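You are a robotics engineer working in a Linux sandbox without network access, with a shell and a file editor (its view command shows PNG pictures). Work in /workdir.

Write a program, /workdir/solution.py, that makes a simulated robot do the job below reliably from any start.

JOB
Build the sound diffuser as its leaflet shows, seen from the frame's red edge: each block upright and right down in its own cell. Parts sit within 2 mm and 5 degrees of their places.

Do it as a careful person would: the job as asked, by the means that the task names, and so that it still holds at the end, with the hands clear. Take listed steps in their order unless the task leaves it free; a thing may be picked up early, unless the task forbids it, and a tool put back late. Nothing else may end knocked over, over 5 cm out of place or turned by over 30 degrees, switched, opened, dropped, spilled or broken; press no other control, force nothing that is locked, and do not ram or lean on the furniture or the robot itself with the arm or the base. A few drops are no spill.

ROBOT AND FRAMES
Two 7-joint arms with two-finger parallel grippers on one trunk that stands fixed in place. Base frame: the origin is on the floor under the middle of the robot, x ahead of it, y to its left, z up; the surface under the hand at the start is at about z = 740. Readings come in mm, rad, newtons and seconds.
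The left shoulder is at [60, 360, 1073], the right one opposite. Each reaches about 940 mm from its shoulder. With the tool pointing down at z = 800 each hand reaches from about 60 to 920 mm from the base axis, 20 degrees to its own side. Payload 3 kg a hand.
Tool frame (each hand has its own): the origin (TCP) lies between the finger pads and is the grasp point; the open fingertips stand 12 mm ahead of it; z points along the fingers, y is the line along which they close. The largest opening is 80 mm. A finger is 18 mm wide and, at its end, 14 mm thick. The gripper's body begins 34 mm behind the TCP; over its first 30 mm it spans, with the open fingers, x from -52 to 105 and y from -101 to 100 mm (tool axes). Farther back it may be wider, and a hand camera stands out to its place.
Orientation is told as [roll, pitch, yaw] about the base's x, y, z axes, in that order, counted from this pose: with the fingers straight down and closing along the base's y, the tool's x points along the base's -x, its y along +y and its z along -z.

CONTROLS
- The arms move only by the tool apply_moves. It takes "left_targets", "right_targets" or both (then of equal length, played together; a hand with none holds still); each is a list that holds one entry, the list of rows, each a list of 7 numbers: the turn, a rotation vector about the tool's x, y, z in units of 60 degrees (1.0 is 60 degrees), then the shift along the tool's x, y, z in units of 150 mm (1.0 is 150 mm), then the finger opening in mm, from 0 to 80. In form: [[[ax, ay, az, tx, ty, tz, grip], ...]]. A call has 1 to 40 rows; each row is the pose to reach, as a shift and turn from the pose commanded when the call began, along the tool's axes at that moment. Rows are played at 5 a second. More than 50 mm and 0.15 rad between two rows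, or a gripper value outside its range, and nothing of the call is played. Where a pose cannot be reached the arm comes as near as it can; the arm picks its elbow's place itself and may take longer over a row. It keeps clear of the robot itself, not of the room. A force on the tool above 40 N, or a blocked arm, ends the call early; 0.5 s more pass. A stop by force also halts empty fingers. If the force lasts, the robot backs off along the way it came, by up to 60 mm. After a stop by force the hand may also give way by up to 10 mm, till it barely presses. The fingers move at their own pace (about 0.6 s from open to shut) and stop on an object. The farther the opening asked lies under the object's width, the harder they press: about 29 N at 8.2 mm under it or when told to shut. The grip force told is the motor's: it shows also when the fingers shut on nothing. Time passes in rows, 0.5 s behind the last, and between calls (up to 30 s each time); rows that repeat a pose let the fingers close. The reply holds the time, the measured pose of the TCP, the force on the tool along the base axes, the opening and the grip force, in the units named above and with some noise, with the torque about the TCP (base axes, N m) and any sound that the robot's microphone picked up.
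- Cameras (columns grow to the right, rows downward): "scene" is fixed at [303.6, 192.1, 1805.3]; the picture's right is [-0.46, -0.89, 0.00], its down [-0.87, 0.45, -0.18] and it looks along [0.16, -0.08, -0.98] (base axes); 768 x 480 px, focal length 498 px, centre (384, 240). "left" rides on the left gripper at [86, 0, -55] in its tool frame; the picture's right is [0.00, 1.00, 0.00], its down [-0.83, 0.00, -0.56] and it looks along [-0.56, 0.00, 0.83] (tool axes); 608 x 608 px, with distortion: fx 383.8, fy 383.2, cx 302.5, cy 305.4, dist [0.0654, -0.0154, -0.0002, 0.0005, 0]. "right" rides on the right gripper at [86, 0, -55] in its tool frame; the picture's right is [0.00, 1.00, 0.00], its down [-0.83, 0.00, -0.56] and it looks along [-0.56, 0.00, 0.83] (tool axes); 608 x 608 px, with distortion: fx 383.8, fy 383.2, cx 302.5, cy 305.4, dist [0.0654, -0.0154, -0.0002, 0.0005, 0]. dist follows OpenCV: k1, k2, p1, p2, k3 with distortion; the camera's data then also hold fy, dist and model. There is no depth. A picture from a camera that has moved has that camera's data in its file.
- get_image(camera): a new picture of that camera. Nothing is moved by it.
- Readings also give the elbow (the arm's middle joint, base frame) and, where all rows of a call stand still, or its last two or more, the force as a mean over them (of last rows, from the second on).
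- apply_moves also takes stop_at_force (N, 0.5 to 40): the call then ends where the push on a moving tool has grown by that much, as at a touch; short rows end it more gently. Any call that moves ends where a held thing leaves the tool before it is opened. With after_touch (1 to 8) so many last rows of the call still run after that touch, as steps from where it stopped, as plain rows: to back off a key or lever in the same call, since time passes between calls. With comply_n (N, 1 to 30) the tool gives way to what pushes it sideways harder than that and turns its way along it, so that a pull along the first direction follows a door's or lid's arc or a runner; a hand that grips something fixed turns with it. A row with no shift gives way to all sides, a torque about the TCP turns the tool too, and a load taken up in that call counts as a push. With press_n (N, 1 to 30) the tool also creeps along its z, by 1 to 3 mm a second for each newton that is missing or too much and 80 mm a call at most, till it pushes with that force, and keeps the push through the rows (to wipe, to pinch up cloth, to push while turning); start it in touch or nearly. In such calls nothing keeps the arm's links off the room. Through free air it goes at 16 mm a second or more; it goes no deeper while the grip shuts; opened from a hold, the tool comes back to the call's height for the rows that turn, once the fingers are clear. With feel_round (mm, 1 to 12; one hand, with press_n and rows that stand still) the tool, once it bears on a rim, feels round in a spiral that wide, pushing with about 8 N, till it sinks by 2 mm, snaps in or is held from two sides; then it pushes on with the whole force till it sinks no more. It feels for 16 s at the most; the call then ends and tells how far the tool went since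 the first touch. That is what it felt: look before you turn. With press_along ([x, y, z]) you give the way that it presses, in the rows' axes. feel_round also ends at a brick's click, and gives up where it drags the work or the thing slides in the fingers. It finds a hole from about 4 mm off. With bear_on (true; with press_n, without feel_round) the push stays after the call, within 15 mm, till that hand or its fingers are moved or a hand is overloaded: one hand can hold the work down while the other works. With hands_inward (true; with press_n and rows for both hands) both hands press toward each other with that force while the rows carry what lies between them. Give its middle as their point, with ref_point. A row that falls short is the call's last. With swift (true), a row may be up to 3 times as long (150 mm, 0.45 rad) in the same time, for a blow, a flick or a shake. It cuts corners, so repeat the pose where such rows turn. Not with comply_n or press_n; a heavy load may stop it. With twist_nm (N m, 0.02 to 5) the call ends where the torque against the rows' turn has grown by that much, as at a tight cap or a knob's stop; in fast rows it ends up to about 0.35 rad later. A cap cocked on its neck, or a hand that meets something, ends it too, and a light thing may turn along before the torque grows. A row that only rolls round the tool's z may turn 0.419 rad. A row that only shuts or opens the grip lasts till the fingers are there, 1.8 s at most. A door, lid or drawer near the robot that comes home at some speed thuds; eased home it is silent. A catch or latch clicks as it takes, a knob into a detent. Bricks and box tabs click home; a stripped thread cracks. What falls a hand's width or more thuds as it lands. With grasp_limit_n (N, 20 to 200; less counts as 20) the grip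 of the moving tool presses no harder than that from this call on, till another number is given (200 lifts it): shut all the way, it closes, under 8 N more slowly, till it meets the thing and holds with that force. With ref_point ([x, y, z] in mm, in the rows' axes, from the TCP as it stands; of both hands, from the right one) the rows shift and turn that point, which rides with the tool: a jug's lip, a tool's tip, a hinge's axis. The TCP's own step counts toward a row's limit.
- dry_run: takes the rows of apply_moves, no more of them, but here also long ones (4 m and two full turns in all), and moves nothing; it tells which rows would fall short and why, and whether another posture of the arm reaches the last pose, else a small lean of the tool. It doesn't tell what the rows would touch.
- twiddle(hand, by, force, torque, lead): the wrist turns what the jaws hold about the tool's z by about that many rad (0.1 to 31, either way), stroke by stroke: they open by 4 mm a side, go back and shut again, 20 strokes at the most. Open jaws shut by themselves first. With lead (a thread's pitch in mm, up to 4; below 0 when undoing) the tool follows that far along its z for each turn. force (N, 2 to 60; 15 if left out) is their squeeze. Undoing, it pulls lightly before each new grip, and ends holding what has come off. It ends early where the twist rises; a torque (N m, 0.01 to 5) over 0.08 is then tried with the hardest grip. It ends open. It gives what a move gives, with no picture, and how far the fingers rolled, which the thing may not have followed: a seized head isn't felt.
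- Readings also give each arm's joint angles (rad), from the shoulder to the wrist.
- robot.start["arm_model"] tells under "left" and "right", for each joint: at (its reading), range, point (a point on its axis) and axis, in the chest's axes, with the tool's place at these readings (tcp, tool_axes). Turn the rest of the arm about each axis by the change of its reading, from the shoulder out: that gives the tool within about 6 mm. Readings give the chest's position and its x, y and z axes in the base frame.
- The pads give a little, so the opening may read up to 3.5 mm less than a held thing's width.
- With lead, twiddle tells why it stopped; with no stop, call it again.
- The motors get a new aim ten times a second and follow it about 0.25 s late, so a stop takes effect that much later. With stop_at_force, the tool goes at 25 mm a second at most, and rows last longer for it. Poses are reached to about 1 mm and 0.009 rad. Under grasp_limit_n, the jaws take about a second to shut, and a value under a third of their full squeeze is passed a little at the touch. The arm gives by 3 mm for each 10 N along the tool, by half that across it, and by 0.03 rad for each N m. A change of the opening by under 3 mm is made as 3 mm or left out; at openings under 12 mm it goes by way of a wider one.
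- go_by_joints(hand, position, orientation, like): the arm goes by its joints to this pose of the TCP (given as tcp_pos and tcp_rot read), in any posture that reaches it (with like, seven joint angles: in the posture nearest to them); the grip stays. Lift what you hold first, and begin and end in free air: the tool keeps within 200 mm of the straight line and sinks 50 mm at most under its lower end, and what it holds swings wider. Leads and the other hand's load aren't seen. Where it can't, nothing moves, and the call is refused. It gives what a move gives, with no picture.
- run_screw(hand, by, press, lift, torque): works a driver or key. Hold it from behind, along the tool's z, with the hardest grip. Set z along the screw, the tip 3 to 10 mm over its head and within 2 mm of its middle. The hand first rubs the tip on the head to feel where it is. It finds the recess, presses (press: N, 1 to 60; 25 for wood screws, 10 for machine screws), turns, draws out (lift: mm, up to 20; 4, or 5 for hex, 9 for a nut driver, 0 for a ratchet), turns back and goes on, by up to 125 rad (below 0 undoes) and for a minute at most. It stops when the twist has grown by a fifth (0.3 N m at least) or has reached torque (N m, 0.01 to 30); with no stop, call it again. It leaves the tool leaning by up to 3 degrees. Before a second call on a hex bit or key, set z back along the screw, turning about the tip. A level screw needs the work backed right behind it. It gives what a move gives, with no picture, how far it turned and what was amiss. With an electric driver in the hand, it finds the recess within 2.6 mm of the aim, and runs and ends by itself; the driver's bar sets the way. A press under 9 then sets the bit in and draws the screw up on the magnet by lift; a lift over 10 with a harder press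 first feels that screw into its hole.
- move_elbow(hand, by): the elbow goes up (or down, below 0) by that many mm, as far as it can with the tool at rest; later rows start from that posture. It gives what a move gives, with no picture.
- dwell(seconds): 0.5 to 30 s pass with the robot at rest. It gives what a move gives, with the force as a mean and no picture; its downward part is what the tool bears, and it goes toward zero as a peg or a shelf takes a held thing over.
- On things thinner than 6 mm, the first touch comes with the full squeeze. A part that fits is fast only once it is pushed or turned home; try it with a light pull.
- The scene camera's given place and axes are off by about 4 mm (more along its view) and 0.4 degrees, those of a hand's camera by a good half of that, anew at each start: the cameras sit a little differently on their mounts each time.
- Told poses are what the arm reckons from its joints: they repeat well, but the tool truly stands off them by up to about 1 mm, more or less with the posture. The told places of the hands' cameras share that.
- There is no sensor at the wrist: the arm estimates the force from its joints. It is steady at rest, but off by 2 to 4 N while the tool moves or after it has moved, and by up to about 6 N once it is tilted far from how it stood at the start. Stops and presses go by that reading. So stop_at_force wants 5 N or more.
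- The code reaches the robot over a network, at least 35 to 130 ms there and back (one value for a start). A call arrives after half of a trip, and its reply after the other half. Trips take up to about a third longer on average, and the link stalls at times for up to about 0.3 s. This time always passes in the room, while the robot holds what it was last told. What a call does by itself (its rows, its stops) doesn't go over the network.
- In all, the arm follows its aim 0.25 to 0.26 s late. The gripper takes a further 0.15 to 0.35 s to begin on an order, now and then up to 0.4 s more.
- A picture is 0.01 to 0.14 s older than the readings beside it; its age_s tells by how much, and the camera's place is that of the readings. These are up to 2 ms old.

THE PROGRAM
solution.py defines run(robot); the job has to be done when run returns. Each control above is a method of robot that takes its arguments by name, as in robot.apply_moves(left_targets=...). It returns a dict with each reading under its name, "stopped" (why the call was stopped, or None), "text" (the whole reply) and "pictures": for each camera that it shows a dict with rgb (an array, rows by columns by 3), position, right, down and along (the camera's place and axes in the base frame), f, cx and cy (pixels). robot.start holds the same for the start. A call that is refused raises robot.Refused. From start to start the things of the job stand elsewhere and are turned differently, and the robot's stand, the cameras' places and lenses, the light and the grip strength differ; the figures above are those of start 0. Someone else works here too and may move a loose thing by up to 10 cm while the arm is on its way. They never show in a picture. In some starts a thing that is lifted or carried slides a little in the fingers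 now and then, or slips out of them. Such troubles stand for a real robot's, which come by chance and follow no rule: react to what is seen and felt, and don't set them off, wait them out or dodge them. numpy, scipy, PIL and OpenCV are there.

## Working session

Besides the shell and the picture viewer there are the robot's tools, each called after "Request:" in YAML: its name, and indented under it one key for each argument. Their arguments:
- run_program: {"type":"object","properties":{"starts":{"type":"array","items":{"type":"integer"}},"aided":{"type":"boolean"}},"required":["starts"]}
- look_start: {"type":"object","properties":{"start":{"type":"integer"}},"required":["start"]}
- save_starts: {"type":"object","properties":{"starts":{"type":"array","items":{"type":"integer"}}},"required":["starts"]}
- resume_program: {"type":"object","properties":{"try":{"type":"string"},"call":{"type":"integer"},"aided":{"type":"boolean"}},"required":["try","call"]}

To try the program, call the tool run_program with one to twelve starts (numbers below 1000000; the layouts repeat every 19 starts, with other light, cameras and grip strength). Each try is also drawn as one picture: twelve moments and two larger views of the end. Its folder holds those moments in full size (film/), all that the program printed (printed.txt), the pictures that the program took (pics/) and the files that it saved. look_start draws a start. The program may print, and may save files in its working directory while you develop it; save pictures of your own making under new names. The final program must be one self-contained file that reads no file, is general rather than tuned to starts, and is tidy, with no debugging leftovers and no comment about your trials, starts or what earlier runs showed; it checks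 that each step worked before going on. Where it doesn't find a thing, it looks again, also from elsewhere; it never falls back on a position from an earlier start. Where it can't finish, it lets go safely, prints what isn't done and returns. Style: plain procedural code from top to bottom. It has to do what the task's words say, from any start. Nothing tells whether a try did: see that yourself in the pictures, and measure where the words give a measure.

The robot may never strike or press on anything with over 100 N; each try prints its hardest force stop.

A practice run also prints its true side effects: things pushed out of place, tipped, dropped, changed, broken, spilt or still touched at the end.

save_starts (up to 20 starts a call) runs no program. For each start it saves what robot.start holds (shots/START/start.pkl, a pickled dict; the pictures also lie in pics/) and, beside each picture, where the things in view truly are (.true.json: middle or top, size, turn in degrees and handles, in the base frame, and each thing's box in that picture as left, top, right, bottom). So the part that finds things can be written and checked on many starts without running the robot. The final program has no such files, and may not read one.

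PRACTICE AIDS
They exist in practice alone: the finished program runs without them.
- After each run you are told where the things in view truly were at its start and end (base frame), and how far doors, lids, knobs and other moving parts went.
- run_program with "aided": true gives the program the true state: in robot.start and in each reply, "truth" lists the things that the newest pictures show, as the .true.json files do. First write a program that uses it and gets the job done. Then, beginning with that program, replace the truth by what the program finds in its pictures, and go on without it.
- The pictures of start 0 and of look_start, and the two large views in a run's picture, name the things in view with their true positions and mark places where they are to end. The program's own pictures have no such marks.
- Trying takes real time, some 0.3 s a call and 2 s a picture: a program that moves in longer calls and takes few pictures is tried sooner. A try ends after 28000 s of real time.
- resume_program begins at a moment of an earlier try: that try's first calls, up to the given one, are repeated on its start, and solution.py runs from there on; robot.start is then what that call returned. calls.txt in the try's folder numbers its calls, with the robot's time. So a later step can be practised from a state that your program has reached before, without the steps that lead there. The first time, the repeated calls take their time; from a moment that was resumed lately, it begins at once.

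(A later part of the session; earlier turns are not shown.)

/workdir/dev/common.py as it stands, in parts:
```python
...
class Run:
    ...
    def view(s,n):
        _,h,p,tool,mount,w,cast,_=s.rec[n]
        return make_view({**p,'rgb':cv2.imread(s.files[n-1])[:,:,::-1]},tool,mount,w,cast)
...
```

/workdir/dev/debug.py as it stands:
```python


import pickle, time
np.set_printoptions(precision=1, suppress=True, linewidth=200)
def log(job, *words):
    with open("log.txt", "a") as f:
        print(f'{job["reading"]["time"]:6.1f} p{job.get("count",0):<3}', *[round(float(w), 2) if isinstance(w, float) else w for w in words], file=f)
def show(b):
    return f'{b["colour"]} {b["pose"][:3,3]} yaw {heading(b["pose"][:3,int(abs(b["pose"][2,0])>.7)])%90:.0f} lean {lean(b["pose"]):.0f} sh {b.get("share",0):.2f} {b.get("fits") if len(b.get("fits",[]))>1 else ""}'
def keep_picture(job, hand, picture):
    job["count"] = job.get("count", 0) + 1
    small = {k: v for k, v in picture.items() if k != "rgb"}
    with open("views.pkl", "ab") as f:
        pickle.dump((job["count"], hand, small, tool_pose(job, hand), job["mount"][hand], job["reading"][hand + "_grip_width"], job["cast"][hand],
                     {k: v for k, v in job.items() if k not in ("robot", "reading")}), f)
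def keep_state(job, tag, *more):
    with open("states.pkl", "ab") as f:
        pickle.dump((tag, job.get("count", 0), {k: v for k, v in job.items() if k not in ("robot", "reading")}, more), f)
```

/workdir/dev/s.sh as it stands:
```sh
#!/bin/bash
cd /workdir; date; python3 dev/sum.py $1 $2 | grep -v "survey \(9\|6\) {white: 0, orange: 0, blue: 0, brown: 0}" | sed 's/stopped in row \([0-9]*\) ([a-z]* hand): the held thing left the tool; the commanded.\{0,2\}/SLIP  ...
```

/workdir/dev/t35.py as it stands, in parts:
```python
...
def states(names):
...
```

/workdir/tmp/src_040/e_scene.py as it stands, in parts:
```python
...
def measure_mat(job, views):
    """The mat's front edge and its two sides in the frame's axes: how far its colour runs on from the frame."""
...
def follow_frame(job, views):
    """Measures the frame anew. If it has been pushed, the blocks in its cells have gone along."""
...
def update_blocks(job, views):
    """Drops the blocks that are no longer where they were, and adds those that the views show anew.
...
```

Request:
run_program:
  starts: [79,80,81,82,83,84,86,87,88,93,209,142]

```text
start 79: the program ran to its end; ended at 1113 s after 610 calls; force stops 0; side effects: none; picture: runs/040_start79/film.png
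truly, at the start (base frame, mm): white diffuser block middle [436.0, 35.0, 768.0], turned -90.0 degrees; white diffuser block middle [436.0, -195.0, 768.0], turned -87.0 degrees; white diffuser block middle [417.0, 202.0, 768.0], turned -30.0 degrees; white diffuser block middle [436.0, -278.0, 768.0], turned -90.0 degrees; orange diffuser block middle [436.0, 118.0, 782.0], turned -87.0 degrees; orange diffuser block middle [436.0, -352.0, 782.0], turned -93.0 degrees; orange diffuser block middle [511.0, 192.0, 782.0], turned -90.0 degrees; orange diffuser block middle [500.0, -269.0, 782.0], turned -66.0 degrees; orange diffuser block middle [511.0, 118.0, 782.0], turned -94.0 degrees; blue diffuser block middle [511.0, -352.0, 796.0], turned -90.0 degrees; blue diffuser block middle [586.0, 192.0, 796.0], turned -87.0 degrees; blue diffuser block middle [586.0, -278.0, 796.0], turned -94.0 degrees; blue diffuser block middle [584.0, 98.0, 796.0], turned 79.0 degrees; blue diffuser block middle [586.0, -352.0, 796.0], turned -87.0 degrees; brown diffuser block middle [661.0, 192.0, 810.0], turned -94.0 degrees; brown diffuser block middle [661.0, -278.0, 810.0], turned -90.0 degrees
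truly, at the end (base frame, mm): white diffuser block middle [616.0, -58.0, 777.0], turned -180.0 degrees; white diffuser block middle [659.0, -185.0, 777.0], turned 90.0 degrees; white diffuser block middle [658.0, -16.0, 777.0], turned 90.0 degrees; white diffuser block middle [574.0, -101.0, 777.0], turned -90.0 degrees; orange diffuser block middle [659.0, -101.0, 791.0], turned -90.0 degrees; orange diffuser block middle [617.0, -186.0, 791.0], turned -180.0 degrees; orange diffuser block middle [616.0, 26.0, 791.0], turned 0.0 degrees; orange diffuser block middle [575.0, -143.0, 791.0], turned 0.0 degrees; orange diffuser block middle [574.0, -17.0, 791.0], turned -90.0 degrees; blue diffuser block middle [574.0, -186.0, 805.0], turned -90.0 degrees; blue diffuser block middle [659.0, 26.0, 805.0], turned -90.0 degrees; blue diffuser block middle [617.0, -100.0, 805.0], turned -90.0 degrees; blue diffuser block middle [574.0, -59.0, 805.0], turned 90.0 degrees; blue diffuser block middle [659.0, -143.0, 805.0], turned -90.0 degrees; brown diffuser block middle [575.0, 26.0, 819.0], turned -90.0 degrees; brown diffuser block middle [659.0, -58.0, 819.0], turned -90.0 degrees
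The diffuser is built.

start 80: the program ran to its end; ended at 886 s after 390 calls; force stops 0; side effects: none; picture: runs/040_start80/film.png
truly, at the start (base frame, mm): white diffuser block middle [367.0, -87.0, 768.0], turned -8.0 degrees; white diffuser block middle [362.0, 136.0, 768.0], turned -166.0 degrees; white diffuser block middle [386.0, -378.0, 768.0], turned -90.0 degrees; orange diffuser block middle [386.0, 18.0, 782.0], turned -87.0 degrees; orange diffuser block middle [386.0, -452.0, 782.0], turned -93.0 degrees; orange diffuser block middle [461.0, 92.0, 782.0], turned -90.0 degrees; orange diffuser block middle [461.0, -378.0, 782.0], turned -87.0 degrees; orange diffuser block middle [462.0, 1.0, 782.0], turned -121.0 degrees; blue diffuser block middle [461.0, -452.0, 796.0], turned -90.0 degrees; blue diffuser block middle [536.0, 92.0, 796.0], turned -87.0 degrees; blue diffuser block middle [536.0, -378.0, 796.0], turned -94.0 degrees; blue diffuser block middle [536.0, 18.0, 796.0], turned -90.0 degrees; blue diffuser block middle [536.0, -452.0, 796.0], turned -87.0 degrees; brown diffuser block middle [611.0, 92.0, 810.0], turned -94.0 degrees; brown diffuser block middle [611.0, -378.0, 810.0], turned -90.0 degrees; brown diffuser block middle [611.0, 18.0, 810.0], turned -87.0 degrees
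truly, at the end (base frame, mm): white diffuser block middle [566.0, -158.0, 777.0], turned -90.0 degrees; white diffuser block middle [525.0, -201.0, 777.0], turned -90.0 degrees; white diffuser block middle [609.0, -117.0, 777.0], turned -90.0 degrees; white diffuser block middle [608.0, -286.0, 777.0], turned -180.0 degrees; orange diffuser block middle [525.0, -117.0, 791.0], turned -90.0 degrees; orange diffuser block middle [566.0, -286.0, 791.0], turned -180.0 degrees; orange diffuser block middle [566.0, -74.0, 791.0], turned 0.0 degrees; orange diffuser block middle [524.0, -243.0, 791.0], turned -90.0 degrees; orange diffuser block middle [609.0, -201.0, 791.0], turned -180.0 degrees; blue diffuser block middle [609.0, -243.0, 805.0], turned -90.0 degrees; blue diffuser block middle [609.0, -74.0, 805.0], turned -90.0 degrees; blue diffuser block middle [566.0, -202.0, 805.0], turned -90.0 degrees; blue diffuser block middle [525.0, -159.0, 805.0], turned -90.0 degrees; blue diffuser block middle [525.0, -286.0, 805.0], turned -90.0 degrees; brown diffuser block middle [524.0, -74.0, 819.0], turned -91.0 degrees; brown diffuser block middle [609.0, -159.0, 819.0], turned -90.0 degrees
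The diffuser is built.

start 81: the program ran to its end; ended at 669 s after 382 calls; force stops 0; side effects: none; picture: runs/040_start81/film.png
truly, at the start (base frame, mm): white diffuser block middle [392.0, -123.0, 768.0], turned -65.0 degrees; white diffuser block middle [410.0, -239.0, 768.0], turned -128.0 degrees; white diffuser block middle [386.0, 92.0, 768.0], turned -93.0 degrees; white diffuser block middle [393.0, -352.0, 768.0], turned 48.0 degrees; orange diffuser block middle [386.0, 18.0, 782.0], turned -87.0 degrees; orange diffuser block middle [386.0, -452.0, 782.0], turned -93.0 degrees; orange diffuser block middle [461.0, 92.0, 782.0], turned -90.0 degrees; orange diffuser block middle [459.0, -356.0, 782.0], turned 75.0 degrees; orange diffuser block middle [461.0, 18.0, 782.0], turned -94.0 degrees; blue diffuser block middle [461.0, -452.0, 796.0], turned -90.0 degrees; blue diffuser block middle [536.0, 92.0, 796.0], turned -87.0 degrees; blue diffuser block middle [536.0, -378.0, 796.0], turned -94.0 degrees; blue diffuser block middle [536.0, 18.0, 796.0], turned -90.0 degrees; blue diffuser block middle [536.0, -452.0, 796.0], turned -87.0 degrees; brown diffuser block middle [611.0, 92.0, 810.0], turned -94.0 degrees; brown diffuser block middle [611.0, -378.0, 810.0], turned -90.0 degrees
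truly, at the end (base frame, mm): white diffuser block middle [567.0, -159.0, 777.0], turned -90.0 degrees; white diffuser block middle [525.0, -200.0, 777.0], turned -90.0 degrees; white diffuser block middle [609.0, -116.0, 777.0], turned -90.0 degrees; white diffuser block middle [609.0, -285.0, 777.0], turned 1.0 degrees; orange diffuser block middle [566.0, -286.0, 791.0], turned -180.0 degrees; orange diffuser block middle [566.0, -74.0, 791.0], turned -1.0 degrees; orange diffuser block middle [524.0, -243.0, 791.0], turned 90.0 degrees; orange diffuser block middle [524.0, -116.0, 791.0], turned -90.0 degrees; blue diffuser block middle [609.0, -243.0, 805.0], turned -90.0 degrees; blue diffuser block middle [609.0, -75.0, 805.0], turned -90.0 degrees; blue diffuser block middle [567.0, -201.0, 805.0], turned -90.0 degrees; blue diffuser block middle [525.0, -158.0, 805.0], turned -90.0 degrees; blue diffuser block middle [524.0, -285.0, 805.0], turned -90.0 degrees; brown diffuser block middle [525.0, -75.0, 819.0], turned -90.0 degrees; brown diffuser block middle [609.0, -158.0, 819.0], turned -90.0 degrees; brown diffuser block middle [567.0, -117.0, 819.0], turned -90.0 degrees
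The diffuser is built.

start 82: the program ran to its end; ended at 814 s after 463 calls; force stops 0; side effects: none; picture: runs/040_start82/film.png
truly, at the start (base frame, mm): white diffuser block middle [330.0, -120.0, 768.0], turned -7.0 degrees; white diffuser block middle [317.0, -237.0, 768.0], turned -6.0 degrees; white diffuser block middle [336.0, 92.0, 768.0], turned -93.0 degrees; white diffuser block middle [368.0, -370.0, 768.0], turned 1.0 degrees; orange diffuser block middle [336.0, 18.0, 782.0], turned -87.0 degrees; orange diffuser block middle [336.0, -452.0, 782.0], turned -93.0 degrees; orange diffuser block middle [411.0, 92.0, 782.0], turned -90.0 degrees; orange diffuser block middle [427.0, -373.0, 782.0], turned -165.0 degrees; orange diffuser block middle [411.0, 18.0, 782.0], turned -94.0 degrees; blue diffuser block middle [411.0, -452.0, 796.0], turned -90.0 degrees; blue diffuser block middle [485.0, 118.0, 796.0], turned -70.0 degrees; blue diffuser block middle [486.0, -378.0, 796.0], turned -94.0 degrees; blue diffuser block middle [486.0, 18.0, 796.0], turned -90.0 degrees; blue diffuser block middle [486.0, -452.0, 796.0], turned -87.0 degrees; brown diffuser block middle [561.0, 92.0, 810.0], turned -94.0 degrees; brown diffuser block middle [561.0, -378.0, 810.0], turned -90.0 degrees
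truly, at the end (base frame, mm): white diffuser block middle [517.0, -159.0, 777.0], turned 0.0 degrees; white diffuser block middle [474.0, -200.0, 777.0], turned 0.0 degrees; white diffuser block middle [559.0, -117.0, 777.0], turned -90.0 degrees; white diffuser block middle [559.0, -285.0, 777.0], turned -90.0 degrees; orange diffuser block middle [559.0, -201.0, 791.0], turned 180.0 degrees; orange diffuser block middle [516.0, -286.0, 791.0], turned -180.0 degrees; orange diffuser block middle [517.0, -74.0, 791.0], turned 0.0 degrees; orange diffuser block middle [475.0, -243.0, 791.0], turned 180.0 degrees; orange diffuser block middle [474.0, -116.0, 791.0], turned -90.0 degrees; blue diffuser block middle [475.0, -158.0, 805.0], turned -90.0 degrees; blue diffuser block middle [559.0, -74.0, 805.0], turned -90.0 degrees; blue diffuser block middle [559.0, -243.0, 805.0], turned -90.0 degrees; blue diffuser block middle [517.0, -201.0, 805.0], turned -90.0 degrees; blue diffuser block middle [475.0, -285.0, 805.0], turned -90.0 degrees; brown diffuser block middle [475.0, -74.0, 819.0], turned -90.0 degrees; brown diffuser block middle [559.0, -158.0, 819.0], turned -90.0 degrees
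The diffuser is built.

start 83: the program ran to its end; ended at 984 s after 551 calls; force stops 0; side effects: none; picture: runs/040_start83/film.png
truly, at the start (base frame, mm): white diffuser block middle [386.0, -15.0, 768.0], turned -90.0 degrees; white diffuser block middle [386.0, -245.0, 768.0], turned -87.0 degrees; white diffuser block middle [365.0, 154.0, 768.0], turned -116.0 degrees; white diffuser block middle [386.0, -328.0, 768.0], turned -90.0 degrees; orange diffuser block middle [386.0, 68.0, 782.0], turned -87.0 degrees; orange diffuser block middle [355.0, -412.0, 782.0], turned -127.0 degrees; orange diffuser block middle [461.0, 142.0, 782.0], turned -90.0 degrees; orange diffuser block middle [450.0, -305.0, 782.0], turned -45.0 degrees; orange diffuser block middle [461.0, 68.0, 782.0], turned -94.0 degrees; blue diffuser block middle [461.0, -402.0, 796.0], turned -90.0 degrees; blue diffuser block middle [536.0, 142.0, 796.0], turned -87.0 degrees; blue diffuser block middle [536.0, -328.0, 796.0], turned -94.0 degrees; blue diffuser block middle [533.0, 51.0, 796.0], turned 83.0 degrees; blue diffuser block middle [536.0, -402.0, 796.0], turned -87.0 degrees; brown diffuser block middle [611.0, 142.0, 810.0], turned -94.0 degrees; brown diffuser block middle [611.0, -328.0, 810.0], turned -90.0 degrees
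truly, at the end (base frame, mm): white diffuser block middle [566.0, -109.0, 777.0], turned -180.0 degrees; white diffuser block middle [525.0, -151.0, 777.0], turned -90.0 degrees; white diffuser block middle [608.0, -66.0, 777.0], turned 0.0 degrees; white diffuser block middle [609.0, -236.0, 777.0], turned -180.0 degrees; orange diffuser block middle [524.0, -67.0, 791.0], turned -90.0 degrees; orange diffuser block middle [566.0, -236.0, 791.0], turned 0.0 degrees; orange diffuser block middle [567.0, -24.0, 791.0], turned 0.0 degrees; orange diffuser block middle [525.0, -194.0, 791.0], turned 0.0 degrees; orange diffuser block middle [609.0, -150.0, 791.0], turned -90.0 degrees; blue diffuser block middle [609.0, -193.0, 805.0], turned -90.0 degrees; blue diffuser block middle [608.0, -24.0, 805.0], turned -90.0 degrees; blue diffuser block middle [567.0, -151.0, 805.0], turned -90.0 degrees; blue diffuser block middle [525.0, -108.0, 805.0], turned 90.0 degrees; blue diffuser block middle [524.0, -236.0, 805.0], turned -90.0 degrees; brown diffuser block middle [524.0, -24.0, 819.0], turned -90.0 degrees; brown diffuser block middle [609.0, -108.0, 819.0], turned -90.0 degrees
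The diffuser is built.

start 84: the program ran to its end; ended at 1021 s after 459 calls; force stops 0; side effects: none; picture: runs/040_start84/film.png
truly, at the start (base frame, mm): white diffuser block middle [445.0, -61.0, 768.0], turned -160.0 degrees; white diffuser block middle [428.0, -206.0, 768.0], turned -120.0 degrees; white diffuser block middle [409.0, 176.0, 768.0], turned 16.0 degrees; white diffuser block middle [442.0, -322.0, 768.0], turned 16.0 degrees; orange diffuser block middle [436.0, 68.0, 782.0], turned -87.0 degrees; orange diffuser block middle [436.0, -402.0, 782.0], turned -93.0 degrees; orange diffuser block middle [515.0, 165.0, 782.0], turned 99.0 degrees; orange diffuser block middle [511.0, -328.0, 782.0], turned -87.0 degrees; orange diffuser block middle [511.0, 68.0, 782.0], turned -94.0 degrees; blue diffuser block middle [511.0, -402.0, 796.0], turned -90.0 degrees; blue diffuser block middle [586.0, 142.0, 796.0], turned -87.0 degrees; blue diffuser block middle [586.0, -328.0, 796.0], turned -94.0 degrees; blue diffuser block middle [586.0, 68.0, 796.0], turned -90.0 degrees; blue diffuser block middle [586.0, -402.0, 796.0], turned -87.0 degrees; brown diffuser block middle [661.0, 142.0, 810.0], turned -94.0 degrees; brown diffuser block middle [655.0, -316.0, 810.0], turned -64.0 degrees
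truly, at the end (base frame, mm): white diffuser block middle [616.0, -108.0, 777.0], turned -180.0 degrees; white diffuser block middle [574.0, -150.0, 777.0], turned -90.0 degrees; white diffuser block middle [659.0, -66.0, 777.0], turned 90.0 degrees; white diffuser block middle [659.0, -235.0, 777.0], turned 0.0 degrees; orange diffuser block middle [574.0, -193.0, 791.0], turned -90.0 degrees; orange diffuser block middle [616.0, -236.0, 791.0], turned -180.0 degrees; orange diffuser block middle [616.0, -24.0, 791.0], turned -180.0 degrees; orange diffuser block middle [574.0, -66.0, 791.0], turned -90.0 degrees; orange diffuser block middle [658.0, -151.0, 791.0], turned -90.0 degrees; blue diffuser block middle [659.0, -193.0, 805.0], turned -90.0 degrees; blue diffuser block middle [658.0, -25.0, 805.0], turned -90.0 degrees; blue diffuser block middle [617.0, -150.0, 805.0], turned -90.0 degrees; blue diffuser block middle [574.0, -109.0, 805.0], turned -90.0 degrees; blue diffuser block middle [574.0, -236.0, 805.0], turned -90.0 degrees; brown diffuser block middle [574.0, -24.0, 819.0], turned -90.0 degrees; brown diffuser block middle [659.0, -108.0, 819.0], turned -90.0 degrees
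The diffuser is built.

start 86: the program did not end by itself; ended at 59 s after 39 calls; force stops 0; side effects: none; picture: runs/040_start86/film.png
truly, at the start (base frame, mm): white diffuser block middle [315.0, 67.0, 768.0], turned -51.0 degrees; white diffuser block middle [336.0, -145.0, 768.0], turned -87.0 degrees; white diffuser block middle [311.0, 282.0, 768.0], turned -57.0 degrees; white diffuser block middle [336.0, -228.0, 768.0], turned -90.0 degrees; orange diffuser block middle [336.0, 168.0, 782.0], turned -87.0 degrees; orange diffuser block middle [336.0, -302.0, 782.0], turned -94.0 degrees; orange diffuser block middle [411.0, 242.0, 782.0], turned -90.0 degrees; orange diffuser block middle [411.0, -228.0, 782.0], turned -87.0 degrees; orange diffuser block middle [411.0, 168.0, 782.0], turned -94.0 degrees; blue diffuser block middle [411.0, -302.0, 796.0], turned -90.0 degrees; blue diffuser block middle [486.0, 242.0, 796.0], turned -87.0 degrees; blue diffuser block middle [486.0, -228.0, 796.0], turned -94.0 degrees; blue diffuser block middle [486.0, 168.0, 796.0], turned -90.0 degrees; blue diffuser block middle [486.0, -302.0, 796.0], turned -87.0 degrees; brown diffuser block middle [561.0, 242.0, 810.0], turned -94.0 degrees; brown diffuser block middle [561.0, -228.0, 810.0], turned -90.0 degrees
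truly, at the end (base frame, mm): white diffuser block middle [315.0, 67.0, 768.0], turned -51.0 degrees; white diffuser block middle [336.0, -145.0, 768.0], turned -87.0 degrees; white diffuser block middle [311.0, 282.0, 768.0], turned -57.0 degrees; white diffuser block middle [336.0, -228.0, 768.0], turned -90.0 degrees; orange diffuser block middle [336.0, 168.0, 782.0], turned -87.0 degrees; orange diffuser block middle [336.0, -302.0, 782.0], turned -94.0 degrees; orange diffuser block middle [411.0, 242.0, 782.0], turned -90.0 degrees; orange diffuser block middle [411.0, -228.0, 782.0], turned -87.0 degrees; orange diffuser block middle [411.0, 168.0, 782.0], turned -94.0 degrees; blue diffuser block middle [411.0, -302.0, 796.0], turned -90.0 degrees; blue diffuser block middle [486.0, 242.0, 796.0], turned -87.0 degrees; blue diffuser block middle [486.0, -228.0, 796.0], turned -94.0 degrees; blue diffuser block middle [486.0, 168.0, 796.0], turned -90.0 degrees; blue diffuser block middle [486.0, -302.0, 796.0], turned -87.0 degrees; brown diffuser block middle [561.0, 242.0, 810.0], turned -94.0 degrees; brown diffuser block middle [561.0, -228.0, 810.0], turned -90.0 degrees

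start 87: the program ran to its end; ended at 953 s after 426 calls; force stops 0; side effects: none; picture: runs/040_start87/film.png
truly, at the start (base frame, mm): white diffuser block middle [456.0, -9.0, 768.0], turned -135.0 degrees; white diffuser block middle [509.0, -190.0, 768.0], turned 2.0 degrees; white diffuser block middle [486.0, 142.0, 768.0], turned -93.0 degrees; orange diffuser block middle [486.0, 68.0, 782.0], turned -87.0 degrees; orange diffuser block middle [561.0, 142.0, 782.0], turned -90.0 degrees; orange diffuser block middle [561.0, -328.0, 782.0], turned -87.0 degrees; orange diffuser block middle [561.0, 68.0, 782.0], turned -94.0 degrees; blue diffuser block middle [561.0, -402.0, 796.0], turned -90.0 degrees; blue diffuser block middle [636.0, 142.0, 796.0], turned -87.0 degrees; blue diffuser block middle [636.0, -328.0, 796.0], turned -94.0 degrees; blue diffuser block middle [636.0, 68.0, 796.0], turned -90.0 degrees; blue diffuser block middle [636.0, -402.0, 796.0], turned -87.0 degrees; brown diffuser block middle [711.0, 142.0, 810.0], turned -94.0 degrees; brown diffuser block middle [711.0, -328.0, 810.0], turned -90.0 degrees; brown diffuser block middle [711.0, 68.0, 810.0], turned -87.0 degrees; brown diffuser block middle [711.0, -402.0, 810.0], turned -94.0 degrees
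truly, at the end (base frame, mm): white diffuser block middle [666.0, -109.0, 777.0], turned 179.0 degrees; white diffuser block middle [625.0, -151.0, 777.0], turned 0.0 degrees; white diffuser block middle [709.0, -66.0, 777.0], turned -90.0 degrees; white diffuser block middle [709.0, -235.0, 777.0], turned 180.0 degrees; orange diffuser block middle [708.0, -151.0, 791.0], turned -90.0 degrees; orange diffuser block middle [666.0, -235.0, 791.0], turned -90.0 degrees; orange diffuser block middle [667.0, -24.0, 791.0], turned 0.0 degrees; orange diffuser block middle [624.0, -193.0, 791.0], turned -90.0 degrees; orange diffuser block middle [624.0, -66.0, 791.0], turned -90.0 degrees; blue diffuser block middle [708.0, -193.0, 805.0], turned -90.0 degrees; blue diffuser block middle [709.0, -24.0, 805.0], turned -90.0 degrees; blue diffuser block middle [667.0, -150.0, 805.0], turned -90.0 degrees; blue diffuser block middle [624.0, -109.0, 805.0], turned -90.0 degrees; blue diffuser block middle [625.0, -235.0, 805.0], turned -90.0 degrees; brown diffuser block middle [624.0, -24.0, 819.0], turned -90.0 degrees; brown diffuser block middle [709.0, -109.0, 819.0], turned -90.0 degrees
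The diffuser is built.

start 88: the program ran to its end; ended at 982 s after 448 calls; force stops 0; side effects: none; picture: runs/040_start88/film.png
truly, at the start (base frame, mm): white diffuser block middle [478.0, 54.0, 768.0], turned 11.0 degrees; white diffuser block middle [467.0, -160.0, 768.0], turned -43.0 degrees; white diffuser block middle [459.0, 196.0, 768.0], turned 108.0 degrees; white diffuser block middle [486.0, -278.0, 768.0], turned -90.0 degrees; orange diffuser block middle [486.0, 118.0, 782.0], turned -87.0 degrees; orange diffuser block middle [486.0, -352.0, 782.0], turned -94.0 degrees; orange diffuser block middle [561.0, 192.0, 782.0], turned -90.0 degrees; orange diffuser block middle [561.0, -278.0, 782.0], turned -87.0 degrees; orange diffuser block middle [561.0, 118.0, 782.0], turned -94.0 degrees; blue diffuser block middle [561.0, -352.0, 796.0], turned -90.0 degrees; blue diffuser block middle [636.0, 192.0, 796.0], turned -87.0 degrees; blue diffuser block middle [636.0, -278.0, 796.0], turned -94.0 degrees; blue diffuser block middle [636.0, 118.0, 796.0], turned -90.0 degrees; blue diffuser block middle [636.0, -352.0, 796.0], turned -87.0 degrees; brown diffuser block middle [711.0, 192.0, 810.0], turned -94.0 degrees; brown diffuser block middle [711.0, -278.0, 810.0], turned -90.0 degrees
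truly, at the end (base frame, mm): white diffuser block middle [667.0, -59.0, 777.0], turned -90.0 degrees; white diffuser block middle [624.0, -100.0, 777.0], turned 0.0 degrees; white diffuser block middle [709.0, -17.0, 777.0], turned 90.0 degrees; white diffuser block middle [708.0, -186.0, 777.0], turned 0.0 degrees; orange diffuser block middle [708.0, -102.0, 791.0], turned 180.0 degrees; orange diffuser block middle [667.0, -186.0, 791.0], turned -90.0 degrees; orange diffuser block middle [666.0, 26.0, 791.0], turned 0.0 degrees; orange diffuser block middle [624.0, -143.0, 791.0], turned -90.0 degrees; orange diffuser block middle [624.0, -17.0, 791.0], turned -90.0 degrees; blue diffuser block middle [624.0, -186.0, 805.0], turned -90.0 degrees; blue diffuser block middle [709.0, 25.0, 805.0], turned -90.0 degrees; blue diffuser block middle [666.0, -101.0, 805.0], turned -90.0 degrees; blue diffuser block middle [625.0, -59.0, 805.0], turned -90.0 degrees; blue diffuser block middle [709.0, -144.0, 805.0], turned -90.0 degrees; brown diffuser block middle [624.0, 25.0, 819.0], turned -90.0 degrees; brown diffuser block middle [708.0, -59.0, 819.0], turned -91.0 degrees
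The diffuser is built.

start 93: the program ran to its end; ended at 5437 s after 2003 calls; force stops 0; side effects: cassette tipped; cassette tipped; cassette tipped; cassette was pushed out of place; cassette was pushed out of place; cassette was pushed out of place; picture: runs/040_start93/film.png
truly, at the start (base frame, mm): white diffuser block middle [486.0, 35.0, 768.0], turned -90.0 degrees; white diffuser block middle [457.0, -168.0, 768.0], turned -123.0 degrees; white diffuser block middle [486.0, 192.0, 768.0], turned -93.0 degrees; white diffuser block middle [486.0, -278.0, 768.0], turned -90.0 degrees; orange diffuser block middle [486.0, 118.0, 782.0], turned -87.0 degrees; orange diffuser block middle [477.0, -361.0, 782.0], turned 72.0 degrees; orange diffuser block middle [561.0, 216.0, 782.0], turned -134.0 degrees; orange diffuser block middle [568.0, -264.0, 782.0], turned 50.0 degrees; orange diffuser block middle [561.0, 118.0, 782.0], turned -94.0 degrees; blue diffuser block middle [561.0, -352.0, 796.0], turned -90.0 degrees; blue diffuser block middle [636.0, 192.0, 796.0], turned -87.0 degrees; blue diffuser block middle [636.0, -278.0, 796.0], turned -94.0 degrees; blue diffuser block middle [636.0, 118.0, 796.0], turned -90.0 degrees; blue diffuser block middle [636.0, -352.0, 796.0], turned -87.0 degrees; brown diffuser block middle [711.0, 192.0, 810.0], turned -94.0 degrees; brown diffuser block middle [711.0, -278.0, 810.0], turned -90.0 degrees
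truly, at the end (base frame, mm): white diffuser block middle [666.0, -59.0, 777.0], turned 180.0 degrees; white diffuser block middle [624.0, -101.0, 777.0], turned -90.0 degrees; white diffuser block middle [708.0, -16.0, 777.0], turned 0.0 degrees; white diffuser block middle [709.0, -185.0, 777.0], turned 0.0 degrees; orange diffuser block middle [623.0, -16.0, 791.0], turned 0.0 degrees; orange diffuser block middle [708.0, -101.0, 791.0], turned 90.0 degrees; orange diffuser block middle [666.0, -185.0, 791.0], turned 90.0 degrees; orange diffuser block middle [624.0, -143.0, 791.0], turned 89.0 degrees; orange diffuser block middle [561.0, 118.0, 782.0], turned -94.0 degrees; blue diffuser block middle [561.0, -352.0, 796.0], turned -90.0 degrees; blue diffuser block middle [485.0, 207.0, 796.0], turned -90.0 degrees; blue diffuser block middle [636.0, -278.0, 796.0], turned -94.0 degrees; blue diffuser block middle [636.0, 118.0, 796.0], turned -90.0 degrees; blue diffuser block middle [636.0, -352.0, 796.0], turned -87.0 degrees; brown diffuser block middle [713.0, 277.0, 774.0], turned -83.0 degrees; brown diffuser block middle [517.0, 28.0, 810.0], turned -90.0 degrees
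Not finished: too many moves failed. Cells still to fill, as (row from the red edge, column from the right): [(0, 0), (0, 3), (0, 5), (1, 1), (1, 2), (1, 4), (1, 5), (2, 1), (2, 3), (2, 5)]

start 209: the program ran to its end; ended at 1259 s after 552 calls; force stops 0; side effects: none; picture: runs/040_start209/film.png
truly, at the start (base frame, mm): white diffuser block middle [392.0, 38.0, 768.0], turned 67.0 degrees; white diffuser block middle [366.0, -120.0, 768.0], turned -175.0 degrees; white diffuser block middle [301.0, 287.0, 759.0], turned 81.0 degrees; white diffuser block middle [386.0, -228.0, 768.0], turned -90.0 degrees; orange diffuser block middle [386.0, 168.0, 782.0], turned -87.0 degrees; orange diffuser block middle [386.0, -302.0, 782.0], turned -94.0 degrees; orange diffuser block middle [461.0, 242.0, 782.0], turned -90.0 degrees; orange diffuser block middle [462.0, -205.0, 782.0], turned 127.0 degrees; orange diffuser block middle [461.0, 168.0, 782.0], turned -94.0 degrees; blue diffuser block middle [461.0, -302.0, 796.0], turned -90.0 degrees; blue diffuser block middle [536.0, 242.0, 796.0], turned -87.0 degrees; blue diffuser block middle [536.0, -228.0, 796.0], turned -94.0 degrees; blue diffuser block middle [536.0, 168.0, 796.0], turned -90.0 degrees; blue diffuser block middle [536.0, -302.0, 796.0], turned -87.0 degrees; brown diffuser block middle [611.0, 242.0, 810.0], turned -94.0 degrees; brown diffuser block middle [611.0, -228.0, 810.0], turned -90.0 degrees
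truly, at the end (base frame, mm): white diffuser block middle [608.0, 34.0, 777.0], turned 90.0 degrees; white diffuser block middle [524.0, -52.0, 777.0], turned -180.0 degrees; white diffuser block middle [609.0, -136.0, 777.0], turned -90.0 degrees; white diffuser block middle [567.0, -9.0, 777.0], turned -90.0 degrees; orange diffuser block middle [524.0, 33.0, 791.0], turned -90.0 degrees; orange diffuser block middle [566.0, -135.0, 791.0], turned 179.0 degrees; orange diffuser block middle [567.0, 76.0, 791.0], turned 0.0 degrees; orange diffuser block middle [525.0, -94.0, 791.0], turned -180.0 degrees; orange diffuser block middle [609.0, -51.0, 791.0], turned -90.0 degrees; blue diffuser block middle [609.0, -94.0, 805.0], turned -91.0 degrees; blue diffuser block middle [608.0, 76.0, 805.0], turned -90.0 degrees; blue diffuser block middle [566.0, -51.0, 805.0], turned -90.0 degrees; blue diffuser block middle [524.0, -9.0, 805.0], turned -89.0 degrees; blue diffuser block middle [524.0, -136.0, 805.0], turned -90.0 degrees; brown diffuser block middle [524.0, 76.0, 819.0], turned -90.0 degrees; brown diffuser block middle [608.0, -8.0, 819.0], turned -90.0 degrees
The diffuser is built.

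start 142: the program ran to its end; ended at 987 s after 434 calls; force stops 0; side effects: none; picture: runs/040_start142/film.png
truly, at the start (base frame, mm): white diffuser block middle [489.0, -72.0, 768.0], turned -80.0 degrees; white diffuser block middle [461.0, -262.0, 768.0], turned -58.0 degrees; white diffuser block middle [421.0, 161.0, 763.0], turned 180.0 degrees; white diffuser block middle [486.0, -328.0, 768.0], turned -90.0 degrees; orange diffuser block middle [486.0, 68.0, 782.0], turned -87.0 degrees; orange diffuser block middle [440.0, -415.0, 782.0], turned -26.0 degrees; orange diffuser block middle [561.0, 142.0, 782.0], turned -90.0 degrees; orange diffuser block middle [561.0, -328.0, 782.0], turned -87.0 degrees; orange diffuser block middle [561.0, 68.0, 782.0], turned -94.0 degrees; blue diffuser block middle [561.0, -402.0, 796.0], turned -90.0 degrees; blue diffuser block middle [636.0, 142.0, 796.0], turned -87.0 degrees; blue diffuser block middle [636.0, -328.0, 796.0], turned -94.0 degrees; blue diffuser block middle [636.0, 68.0, 796.0], turned -90.0 degrees; blue diffuser block middle [636.0, -402.0, 796.0], turned -87.0 degrees; brown diffuser block middle [711.0, 142.0, 810.0], turned -94.0 degrees; brown diffuser block middle [711.0, -328.0, 810.0], turned -90.0 degrees
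truly, at the end (base frame, mm): white diffuser block middle [667.0, -108.0, 777.0], turned -90.0 degrees; white diffuser block middle [624.0, -151.0, 777.0], turned 0.0 degrees; white diffuser block middle [709.0, -66.0, 777.0], turned -90.0 degrees; white diffuser block middle [708.0, -235.0, 777.0], turned -179.0 degrees; orange diffuser block middle [625.0, -67.0, 791.0], turned -90.0 degrees; orange diffuser block middle [667.0, -236.0, 791.0], turned -90.0 degrees; orange diffuser block middle [624.0, -193.0, 791.0], turned -90.0 degrees; orange diffuser block middle [667.0, -24.0, 791.0], turned -90.0 degrees; blue diffuser block middle [709.0, -193.0, 805.0], turned -91.0 degrees; blue diffuser block middle [708.0, -25.0, 805.0], turned -90.0 degrees; blue diffuser block middle [666.0, -151.0, 805.0], turned -90.0 degrees; blue diffuser block middle [625.0, -109.0, 805.0], turned -90.0 degrees; blue diffuser block middle [625.0, -235.0, 805.0], turned -90.0 degrees; brown diffuser block middle [625.0, -24.0, 819.0], turned -90.0 degrees; brown diffuser block middle [709.0, -109.0, 819.0], turned -91.0 degrees; brown diffuser block middle [667.0, -66.0, 819.0], turned 90.0 degrees
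The diffuser is built.
```

```bash
cd /workdir; ls -la runs/040_start86; cat runs/040_start86/printed.txt; tail -5 runs/040_start86/calls.txt; tail -5 runs/040_start86/log.txt | cut -c1-160; free -m; nproc; dmesg 2>/dev/null | tail -5; cat /sys/fs/cgroup/memory.max /sys/fs/cgroup/memory.peak /sys/fs/cgroup/memory.events 2>/dev/null; dev/s.sh '040_start93' 45
```

```text
total 1664
drwxr-xr-x   4 agent agent    4096 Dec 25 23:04 .
drwxr-xr-x 154 agent agent    4096 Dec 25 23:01 ..
-rw-r--r--   1 agent agent     807 Jan  1  1970 calls.txt
drwxr-xr-x   2 agent agent    4096 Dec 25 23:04 film
-rw-r--r--   1 agent agent 1547263 Jan  1  1970 film.png
-rw-r--r--   1 agent agent     491 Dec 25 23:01 log.txt
drwxr-xr-x   2 agent agent    4096 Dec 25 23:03 pics
-rw-r--r--   1 agent agent       0 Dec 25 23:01 printed.txt
-rw-r--r--   1 agent agent   85787 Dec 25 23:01 solution.py
-rw-r--r--   1 agent agent    3254 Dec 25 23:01 states.pkl
-rw-r--r--   1 agent agent   39519 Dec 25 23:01 views.pkl
35 55.8 s get_image
36 57.5 s apply_moves
37 57.6 s get_image
38 59.3 s apply_moves
39 59.4 s get_image
  33.7 p9   calibrated left [515.9 -30.  770.8] [ 0.  0. -0.] 0.96
  41.9 p10  leaflet right -110 0 blorwhblorbrorbrblwhbrorwhblorbrwhbl
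  43.4 p11  leaflet right -30 0 blorwhblorbrorbrblwhbrorwhblorbrwhbl
  59.3 p17  mat (np.float64(-230.0), np.float64(-318.0), np.float64(318.0))
  59.3 p17    still 0.97 [-0.1 -0.1 -0. ] 0.03
               total        used        free      shared  buff/cache   available
Mem:            3984         383        3510          13         345        3601
Swap:              0           0           0
2
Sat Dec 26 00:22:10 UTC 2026
40_start93 transfers 72 downs 13 rim 2 weak frame fits 0
 128.0 p23 move ended right SLIP row 5 -139.1 -37.3 -19.5] 33.83
 267.1 p41 hold 0.68 SLID 0.84 0 0 [ 0.9 0.3 -0.6] [ 0.3 1.2 -0. ]
 340.2 p50 T right brown [ 710.8 -278.3 809.9] yaw 1 lean 0 g [ 0. 0. 49.] yaw 1 tilt 0 to (([515.9, 27.1, 809.9]), 0) 0
 542.9 p72 move ended left SLIP row 4  [-137.7 136. -66. ] 86.19
 700.0 p91 T left brown [709.5 96.5 809.9] yaw 24 lean 0 g [ 0. 0. 49.] yaw 24 tilt 0 to (([485.9, 207.1, 809.9]), 0) 0
 717.2 p93 move ended left SLIP row 10 170.8 -83.8 -1.4] 18.11
 749.5 p102 found brown [666.2 205. 768.9] yaw 2 lean 90 sh 0.94 True
 749.5 p102 found brown [718.4 277.7 773.8] yaw 88 lean 86 sh 0.97 True
 782.8 p102 T left brown [718.4 277.7 773.8] yaw 88 lean 86 g [ 0. 7. 27.] yaw 88 tilt 45 to (([485.9, 207.1, 809.9]), 0) 0
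 818.7 p109 found brown [718.1 277.7 772.7] yaw 88 lean 85 sh 0.91 True
 852.0 p109 T left blue [624.2 193.6 795.9] yaw 6 lean 0 g [ 0. 0. 35.] yaw 6 tilt 0 to (([485.9, 207.1, 795.9]), 0) 0
 881.4 p114 T left brown [665.7 204.5 768.9] yaw 2 lean 90 g [-14. 0. 0.] yaw -88 tilt 90 to (([ 486. , -122.9, 768.9]), 90) -90
 917.1 p119 T left brown [718.1 277.7 772.7] yaw 88 lean 85 g [ 0. 7. 49.] yaw 88 tilt 45 to (([485.9, 117.1, 809.9]), 0) 0
 959.5 p126 found brown [718.1 278. 772.9] yaw 88 lean 85 sh 0.86 True
 987.2 p126 T left brown [718.1 278. 772.9] yaw 88 lean 85 g [-0. -7. 49.] yaw 88 tilt 45 to (([485.9, 117.1, 809.9]), 0) 0
1020.7 p133 found brown [717.8 277.6 773.9] yaw 88 lean 85 sh 0.86 True
1046.3 p133 T left brown [717.8 277.6 773.9] yaw 88 lean 85 g [ 0. 7. 49.] yaw 88 tilt 30 to (([545.9, -62.9, 809.9]), 0) 0
1079.2 p140 found brown [717.2 277.3 773.6] yaw 88 lean 86 sh 0.85 True
1102.9 p140 T left brown [717.2 277.3 773.6] yaw 88 lean 86 g [ 0. 7. 27.] yaw 88 tilt 60 to (([485.9, 117.1, 809.9]), 0) 0
1136.2 p147 found brown [717.1 277.5 773.8] yaw 88 lean 85 sh 0.86 True
1160.1 p147 T left brown [717.1 277.5 773.8] yaw 88 lean 85 g [ 0. 7. 49.] yaw 88 tilt 60 to (([485.9, 117.1, 809.9]), 0) 0
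1197.2 p154 found brown [717.4 277.8 772.9] yaw 88 lean 86 sh 0.87 True
1222.4 p154 T left brown [717.4 277.8 772.9] yaw 88 lean 86 g [-0. -7. 56.] yaw 88 tilt 45 to (([485.9, 117.1, 809.9]), 0) 0
1256.0 p161 found brown [716.8 277.7 773.7] yaw 88 lean 85 sh 0.87 True
1284.5 p161 T left brown [716.8 277.7 773.7] yaw 88 lean 85 g [ 0. 14. 56.] yaw -92 tilt 45 to (([485.9, 117.1, 809.9]), 0) 0
1321.8 p168 found brown [716.5 277.5 774.8] yaw 89 lean 86 sh 0.85 True
1346.0 p168 T left brown [716.5 277.5 774.8] yaw 89 lean 86 g [ 0. 14. 49.] yaw 89 tilt 30 to (([545.9, -62.9, 809.9]), 0) 0
1383.1 p175 found brown [716.6 277.1 774.4] yaw 89 lean 86 sh 0.86 True
```

View /workdir/runs/040_start93/film.png

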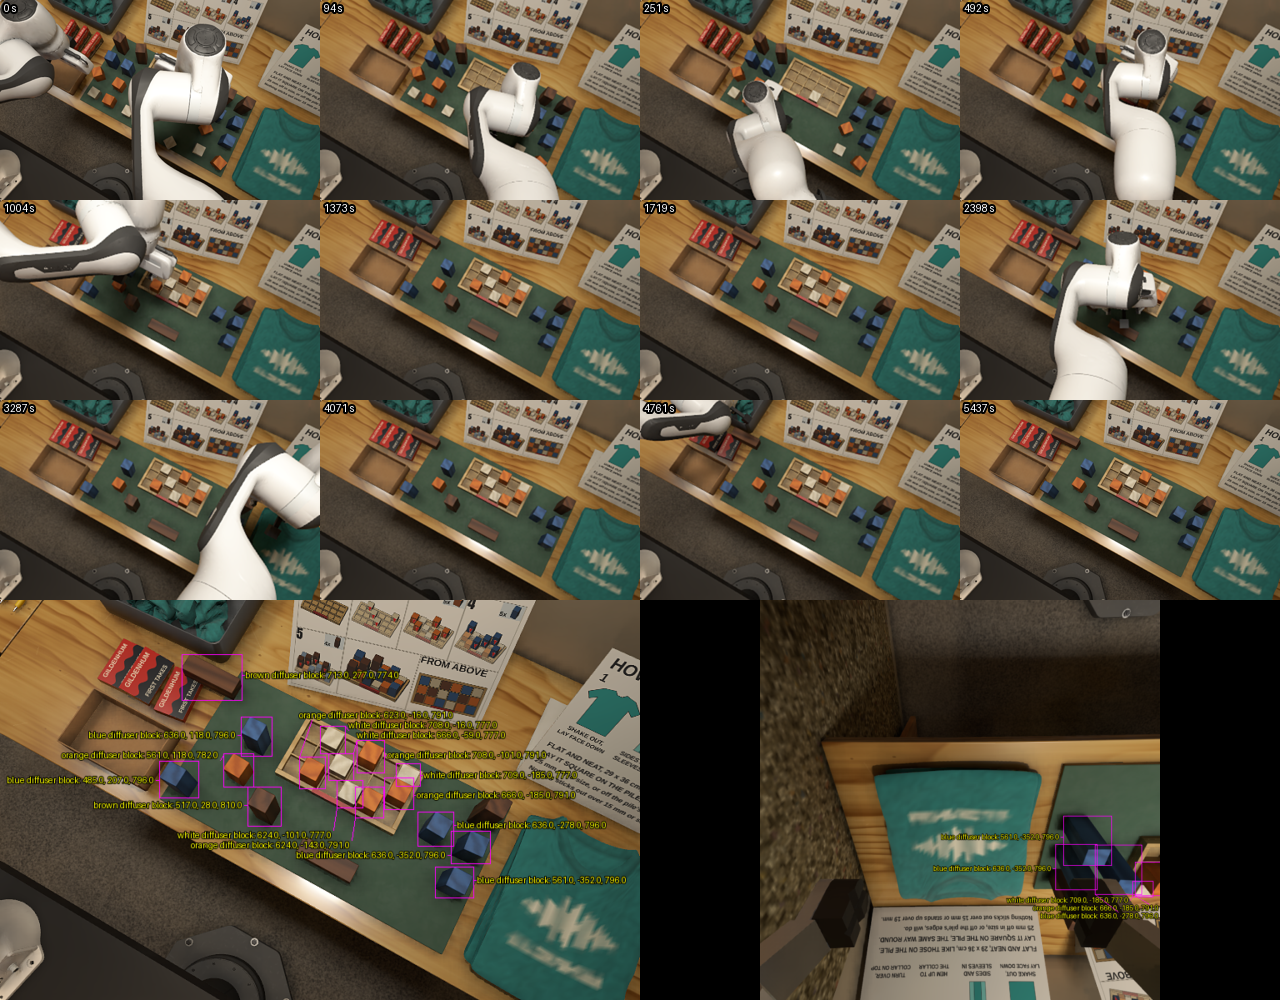

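```bash
cd /workdir; grep -E " p(9[0-4]|10[2-4]|119|12[0-1]|12[6-8]) " runs/040_start93/log.txt | cut -c1-200 | head -40; cd dev; cat > t47.py <<'E'
from common import *
import resource,common,tracemalloc
def rss(): return resource.getrusage(resource.RUSAGE_SELF).ru_maxrss//1024
print('start',rss())
R=Run(sys.argv[1]); tag,n,job,(k,)=R.states[int(sys.argv[2])]
views=[R.view(i) for i in range(n-k+1,n+1)]; print('views',k,rss())
common.log=lambda *a:None
common.look_from_above=lambda *a:True
tracemalloc.start()
def wrap(name):
    f=getattr(common,name)
    def g(*a,**kw):
        tracemalloc.reset_peak(); base=tracemalloc.get_traced_memory()[0]; t=time.process_time(); r=f(*a,**kw)
        print(name,'peak +%d MB'%((tracemalloc.get_traced_memory()[1]-base)>>20),'base',base>>20,'%.1fs'%(time.process_time()-t),'rss',rss()); return r
    setattr(common,name,g)
for name in ('colour_hull','standing_blocks','fallen_blocks','follow_frame','measure_mat'): wrap(name)
common.measure_mat(job,views); common.follow_frame(job,views); update_blocks(job,views)
E
OMP_NUM_THREADS=1 python3 t47.py 040_start86 0;  OMP_NUM_THREADS=1 python3 t47.py 037_start95 13
```

```text
 677.6 p90    hold 0.91  0.91 0 0 [ 0.1 -0.1  0. ] [-0.1  0.1  0. ]
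 677.6 p90    frame 0.62 [-0.1  0.2  0.2] (0, 0)
 679.7 p90      line up [ 0.1  0.3 -0. ]
 682.3 p90  move ended right stopped in row 9 (right hand): the force on the tool changed by as much as  [ 0.5 -0.1  8.5] 0.31
 682.3 p90    down [ 0.3 -0.1 -0.5] [-1.6, -0.1, 1.5]
 685.2 p91    look orange [ 665.6 -185.5  790.9] yaw 90 lean 0 sh 0.91  [-0.4 -0.  -0. ]
 700.0 p91    elbow right [-93.2, -360.0, 1362.1] [-82.0, -342.8, 1367.0] None [ 0.1 -0.6 -1.1]
 700.0 p91  TRANSFER left brown [709.5  96.5 809.9] yaw 24 lean 0 sh 0.95  grasp [ 0.  0. 49.] yaw 24 tilt 0 to (array([485.9, 207.1, 809.9]), 0) 0
 705.2 p92    look brown [710.4  96.4 809.9] yaw 24 lean 0 sh 0.81  [ 1.  -0.1 -0. ]
 708.3 p93    look brown [710.1  96.5 809.8] yaw 24 lean 0 sh 0.86  [-0.3  0.1 -0. ]
 711.0 p93    grip 37.8 31.0 [-0.2 -0.2 -0.2]
 717.2 p93  move ended left stopped in row 10 (left hand): the held thing left the tool; the commanded  [170.8 -83.8  -1.4] 18.11
 749.5 p102   still 0.95 [0.2 0.2 0. ] 0.02
 749.5 p102   found blue [624.7 193.6 795.9] yaw 6 lean 0 sh 0.90  False
 749.5 p102   found brown [666.2 205.  768.9] yaw 2 lean 90 sh 0.94  True
 749.5 p102   found brown [718.4 277.7 773.8] yaw 88 lean 86 sh 0.97  True
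 749.5 p102 survey 9 {'white': 0, 'orange': 0, 'blue': 0, 'brown': 0}
 782.8 p102 TRANSFER left brown [718.4 277.7 773.8] yaw 88 lean 86 sh 0.97  grasp [ 0.  7. 27.] yaw 88 tilt 45 to (array([485.9, 207.1, 809.9]), 0) 0
 787.4 p103   look brown [718.  277.9 771.7] yaw 88 lean 89 sh 0.84  [-0.4  0.2 -2.1]
 793.1 p103 move ended left stopped in row 6 (left hand): the force on the tool changed by as much as w [ 1.8 -0.4 31.7] 0.89
 917.1 p119   look brown [ 487.6 -122.6  768.9] yaw 0 lean 90 sh 0.95  [ 1.7  0.3 -0. ]
 917.1 p119 TRANSFER left brown [718.1 277.7 772.7] yaw 88 lean 85 sh 0.91  grasp [ 0.  7. 49.] yaw 88 tilt 45 to (array([485.9, 117.1, 809.9]), 0) 0
 927.5 p119 settling left [ 1.5  0.7 -2.7]
 929.1 p120   look brown [718.5 277.1 771.7] yaw 88 lean 84 sh 0.89  [ 0.5 -0.6 -0.9]
 934.6 p120 move ended left stopped in row 6 (left hand): the force on the tool changed by as much as w [ 1.9  0.3 21.5] 0.44
 959.5 p126   still 0.96 [-0.1  0.2  0. ] 0.01
 959.5 p126   found brown [718.1 278.  772.9] yaw 88 lean 85 sh 0.86  True
 959.5 p126 survey 6 {'white': 0, 'orange': 0, 'blue': 0, 'brown': 0}
 987.2 p126 TRANSFER left brown [718.1 278.  772.9] yaw 88 lean 85 sh 0.86  grasp [-0. -7. 49.] yaw 88 tilt 45 to (array([485.9, 117.1, 809.9]), 0) 0
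 991.6 p127   look brown [717.9 276.9 769. ] yaw 88 lean 88 sh 0.87  [-0.2 -1.1 -3.9]
 997.2 p127 move ended left stopped in row 6 (left hand): the force on the tool changed by as much as w [-0.   0.4 51.6] 2.55
start 78
views 6 166
measure_mat peak +7 MB base 0 0.0s rss 167
follow_frame peak +1 MB base 0 0.6s rss 168
colour_hull peak +277 MB base 0 1.7s rss 482
standing_blocks peak +71 MB base 67 3.9s rss 482
standing_blocks peak +71 MB base 67 4.1s rss 482
standing_blocks peak +71 MB base 67 4.8s rss 482
standing_blocks peak +71 MB base 67 4.4s rss 482
start 78
views 14 272
measure_mat peak +15 MB base 0 0.1s rss 285
follow_frame peak +2 MB base 0 1.7s rss 285
colour_hull peak +255 MB base 79 3.8s rss 656
standing_blocks peak +71 MB base 112 5.0s rss 656
colour_hull peak +130 MB base 112 2.6s rss 656
fallen_blocks peak +56 MB base 94 12.5s rss 656
colour_hull peak +255 MB base 94 3.7s rss 682
standing_blocks peak +71 MB base 112 5.1s rss 682
colour_hull peak +255 MB base 112 3.7s rss 700
fallen_blocks peak +140 MB base 112 20.3s rss 700
```

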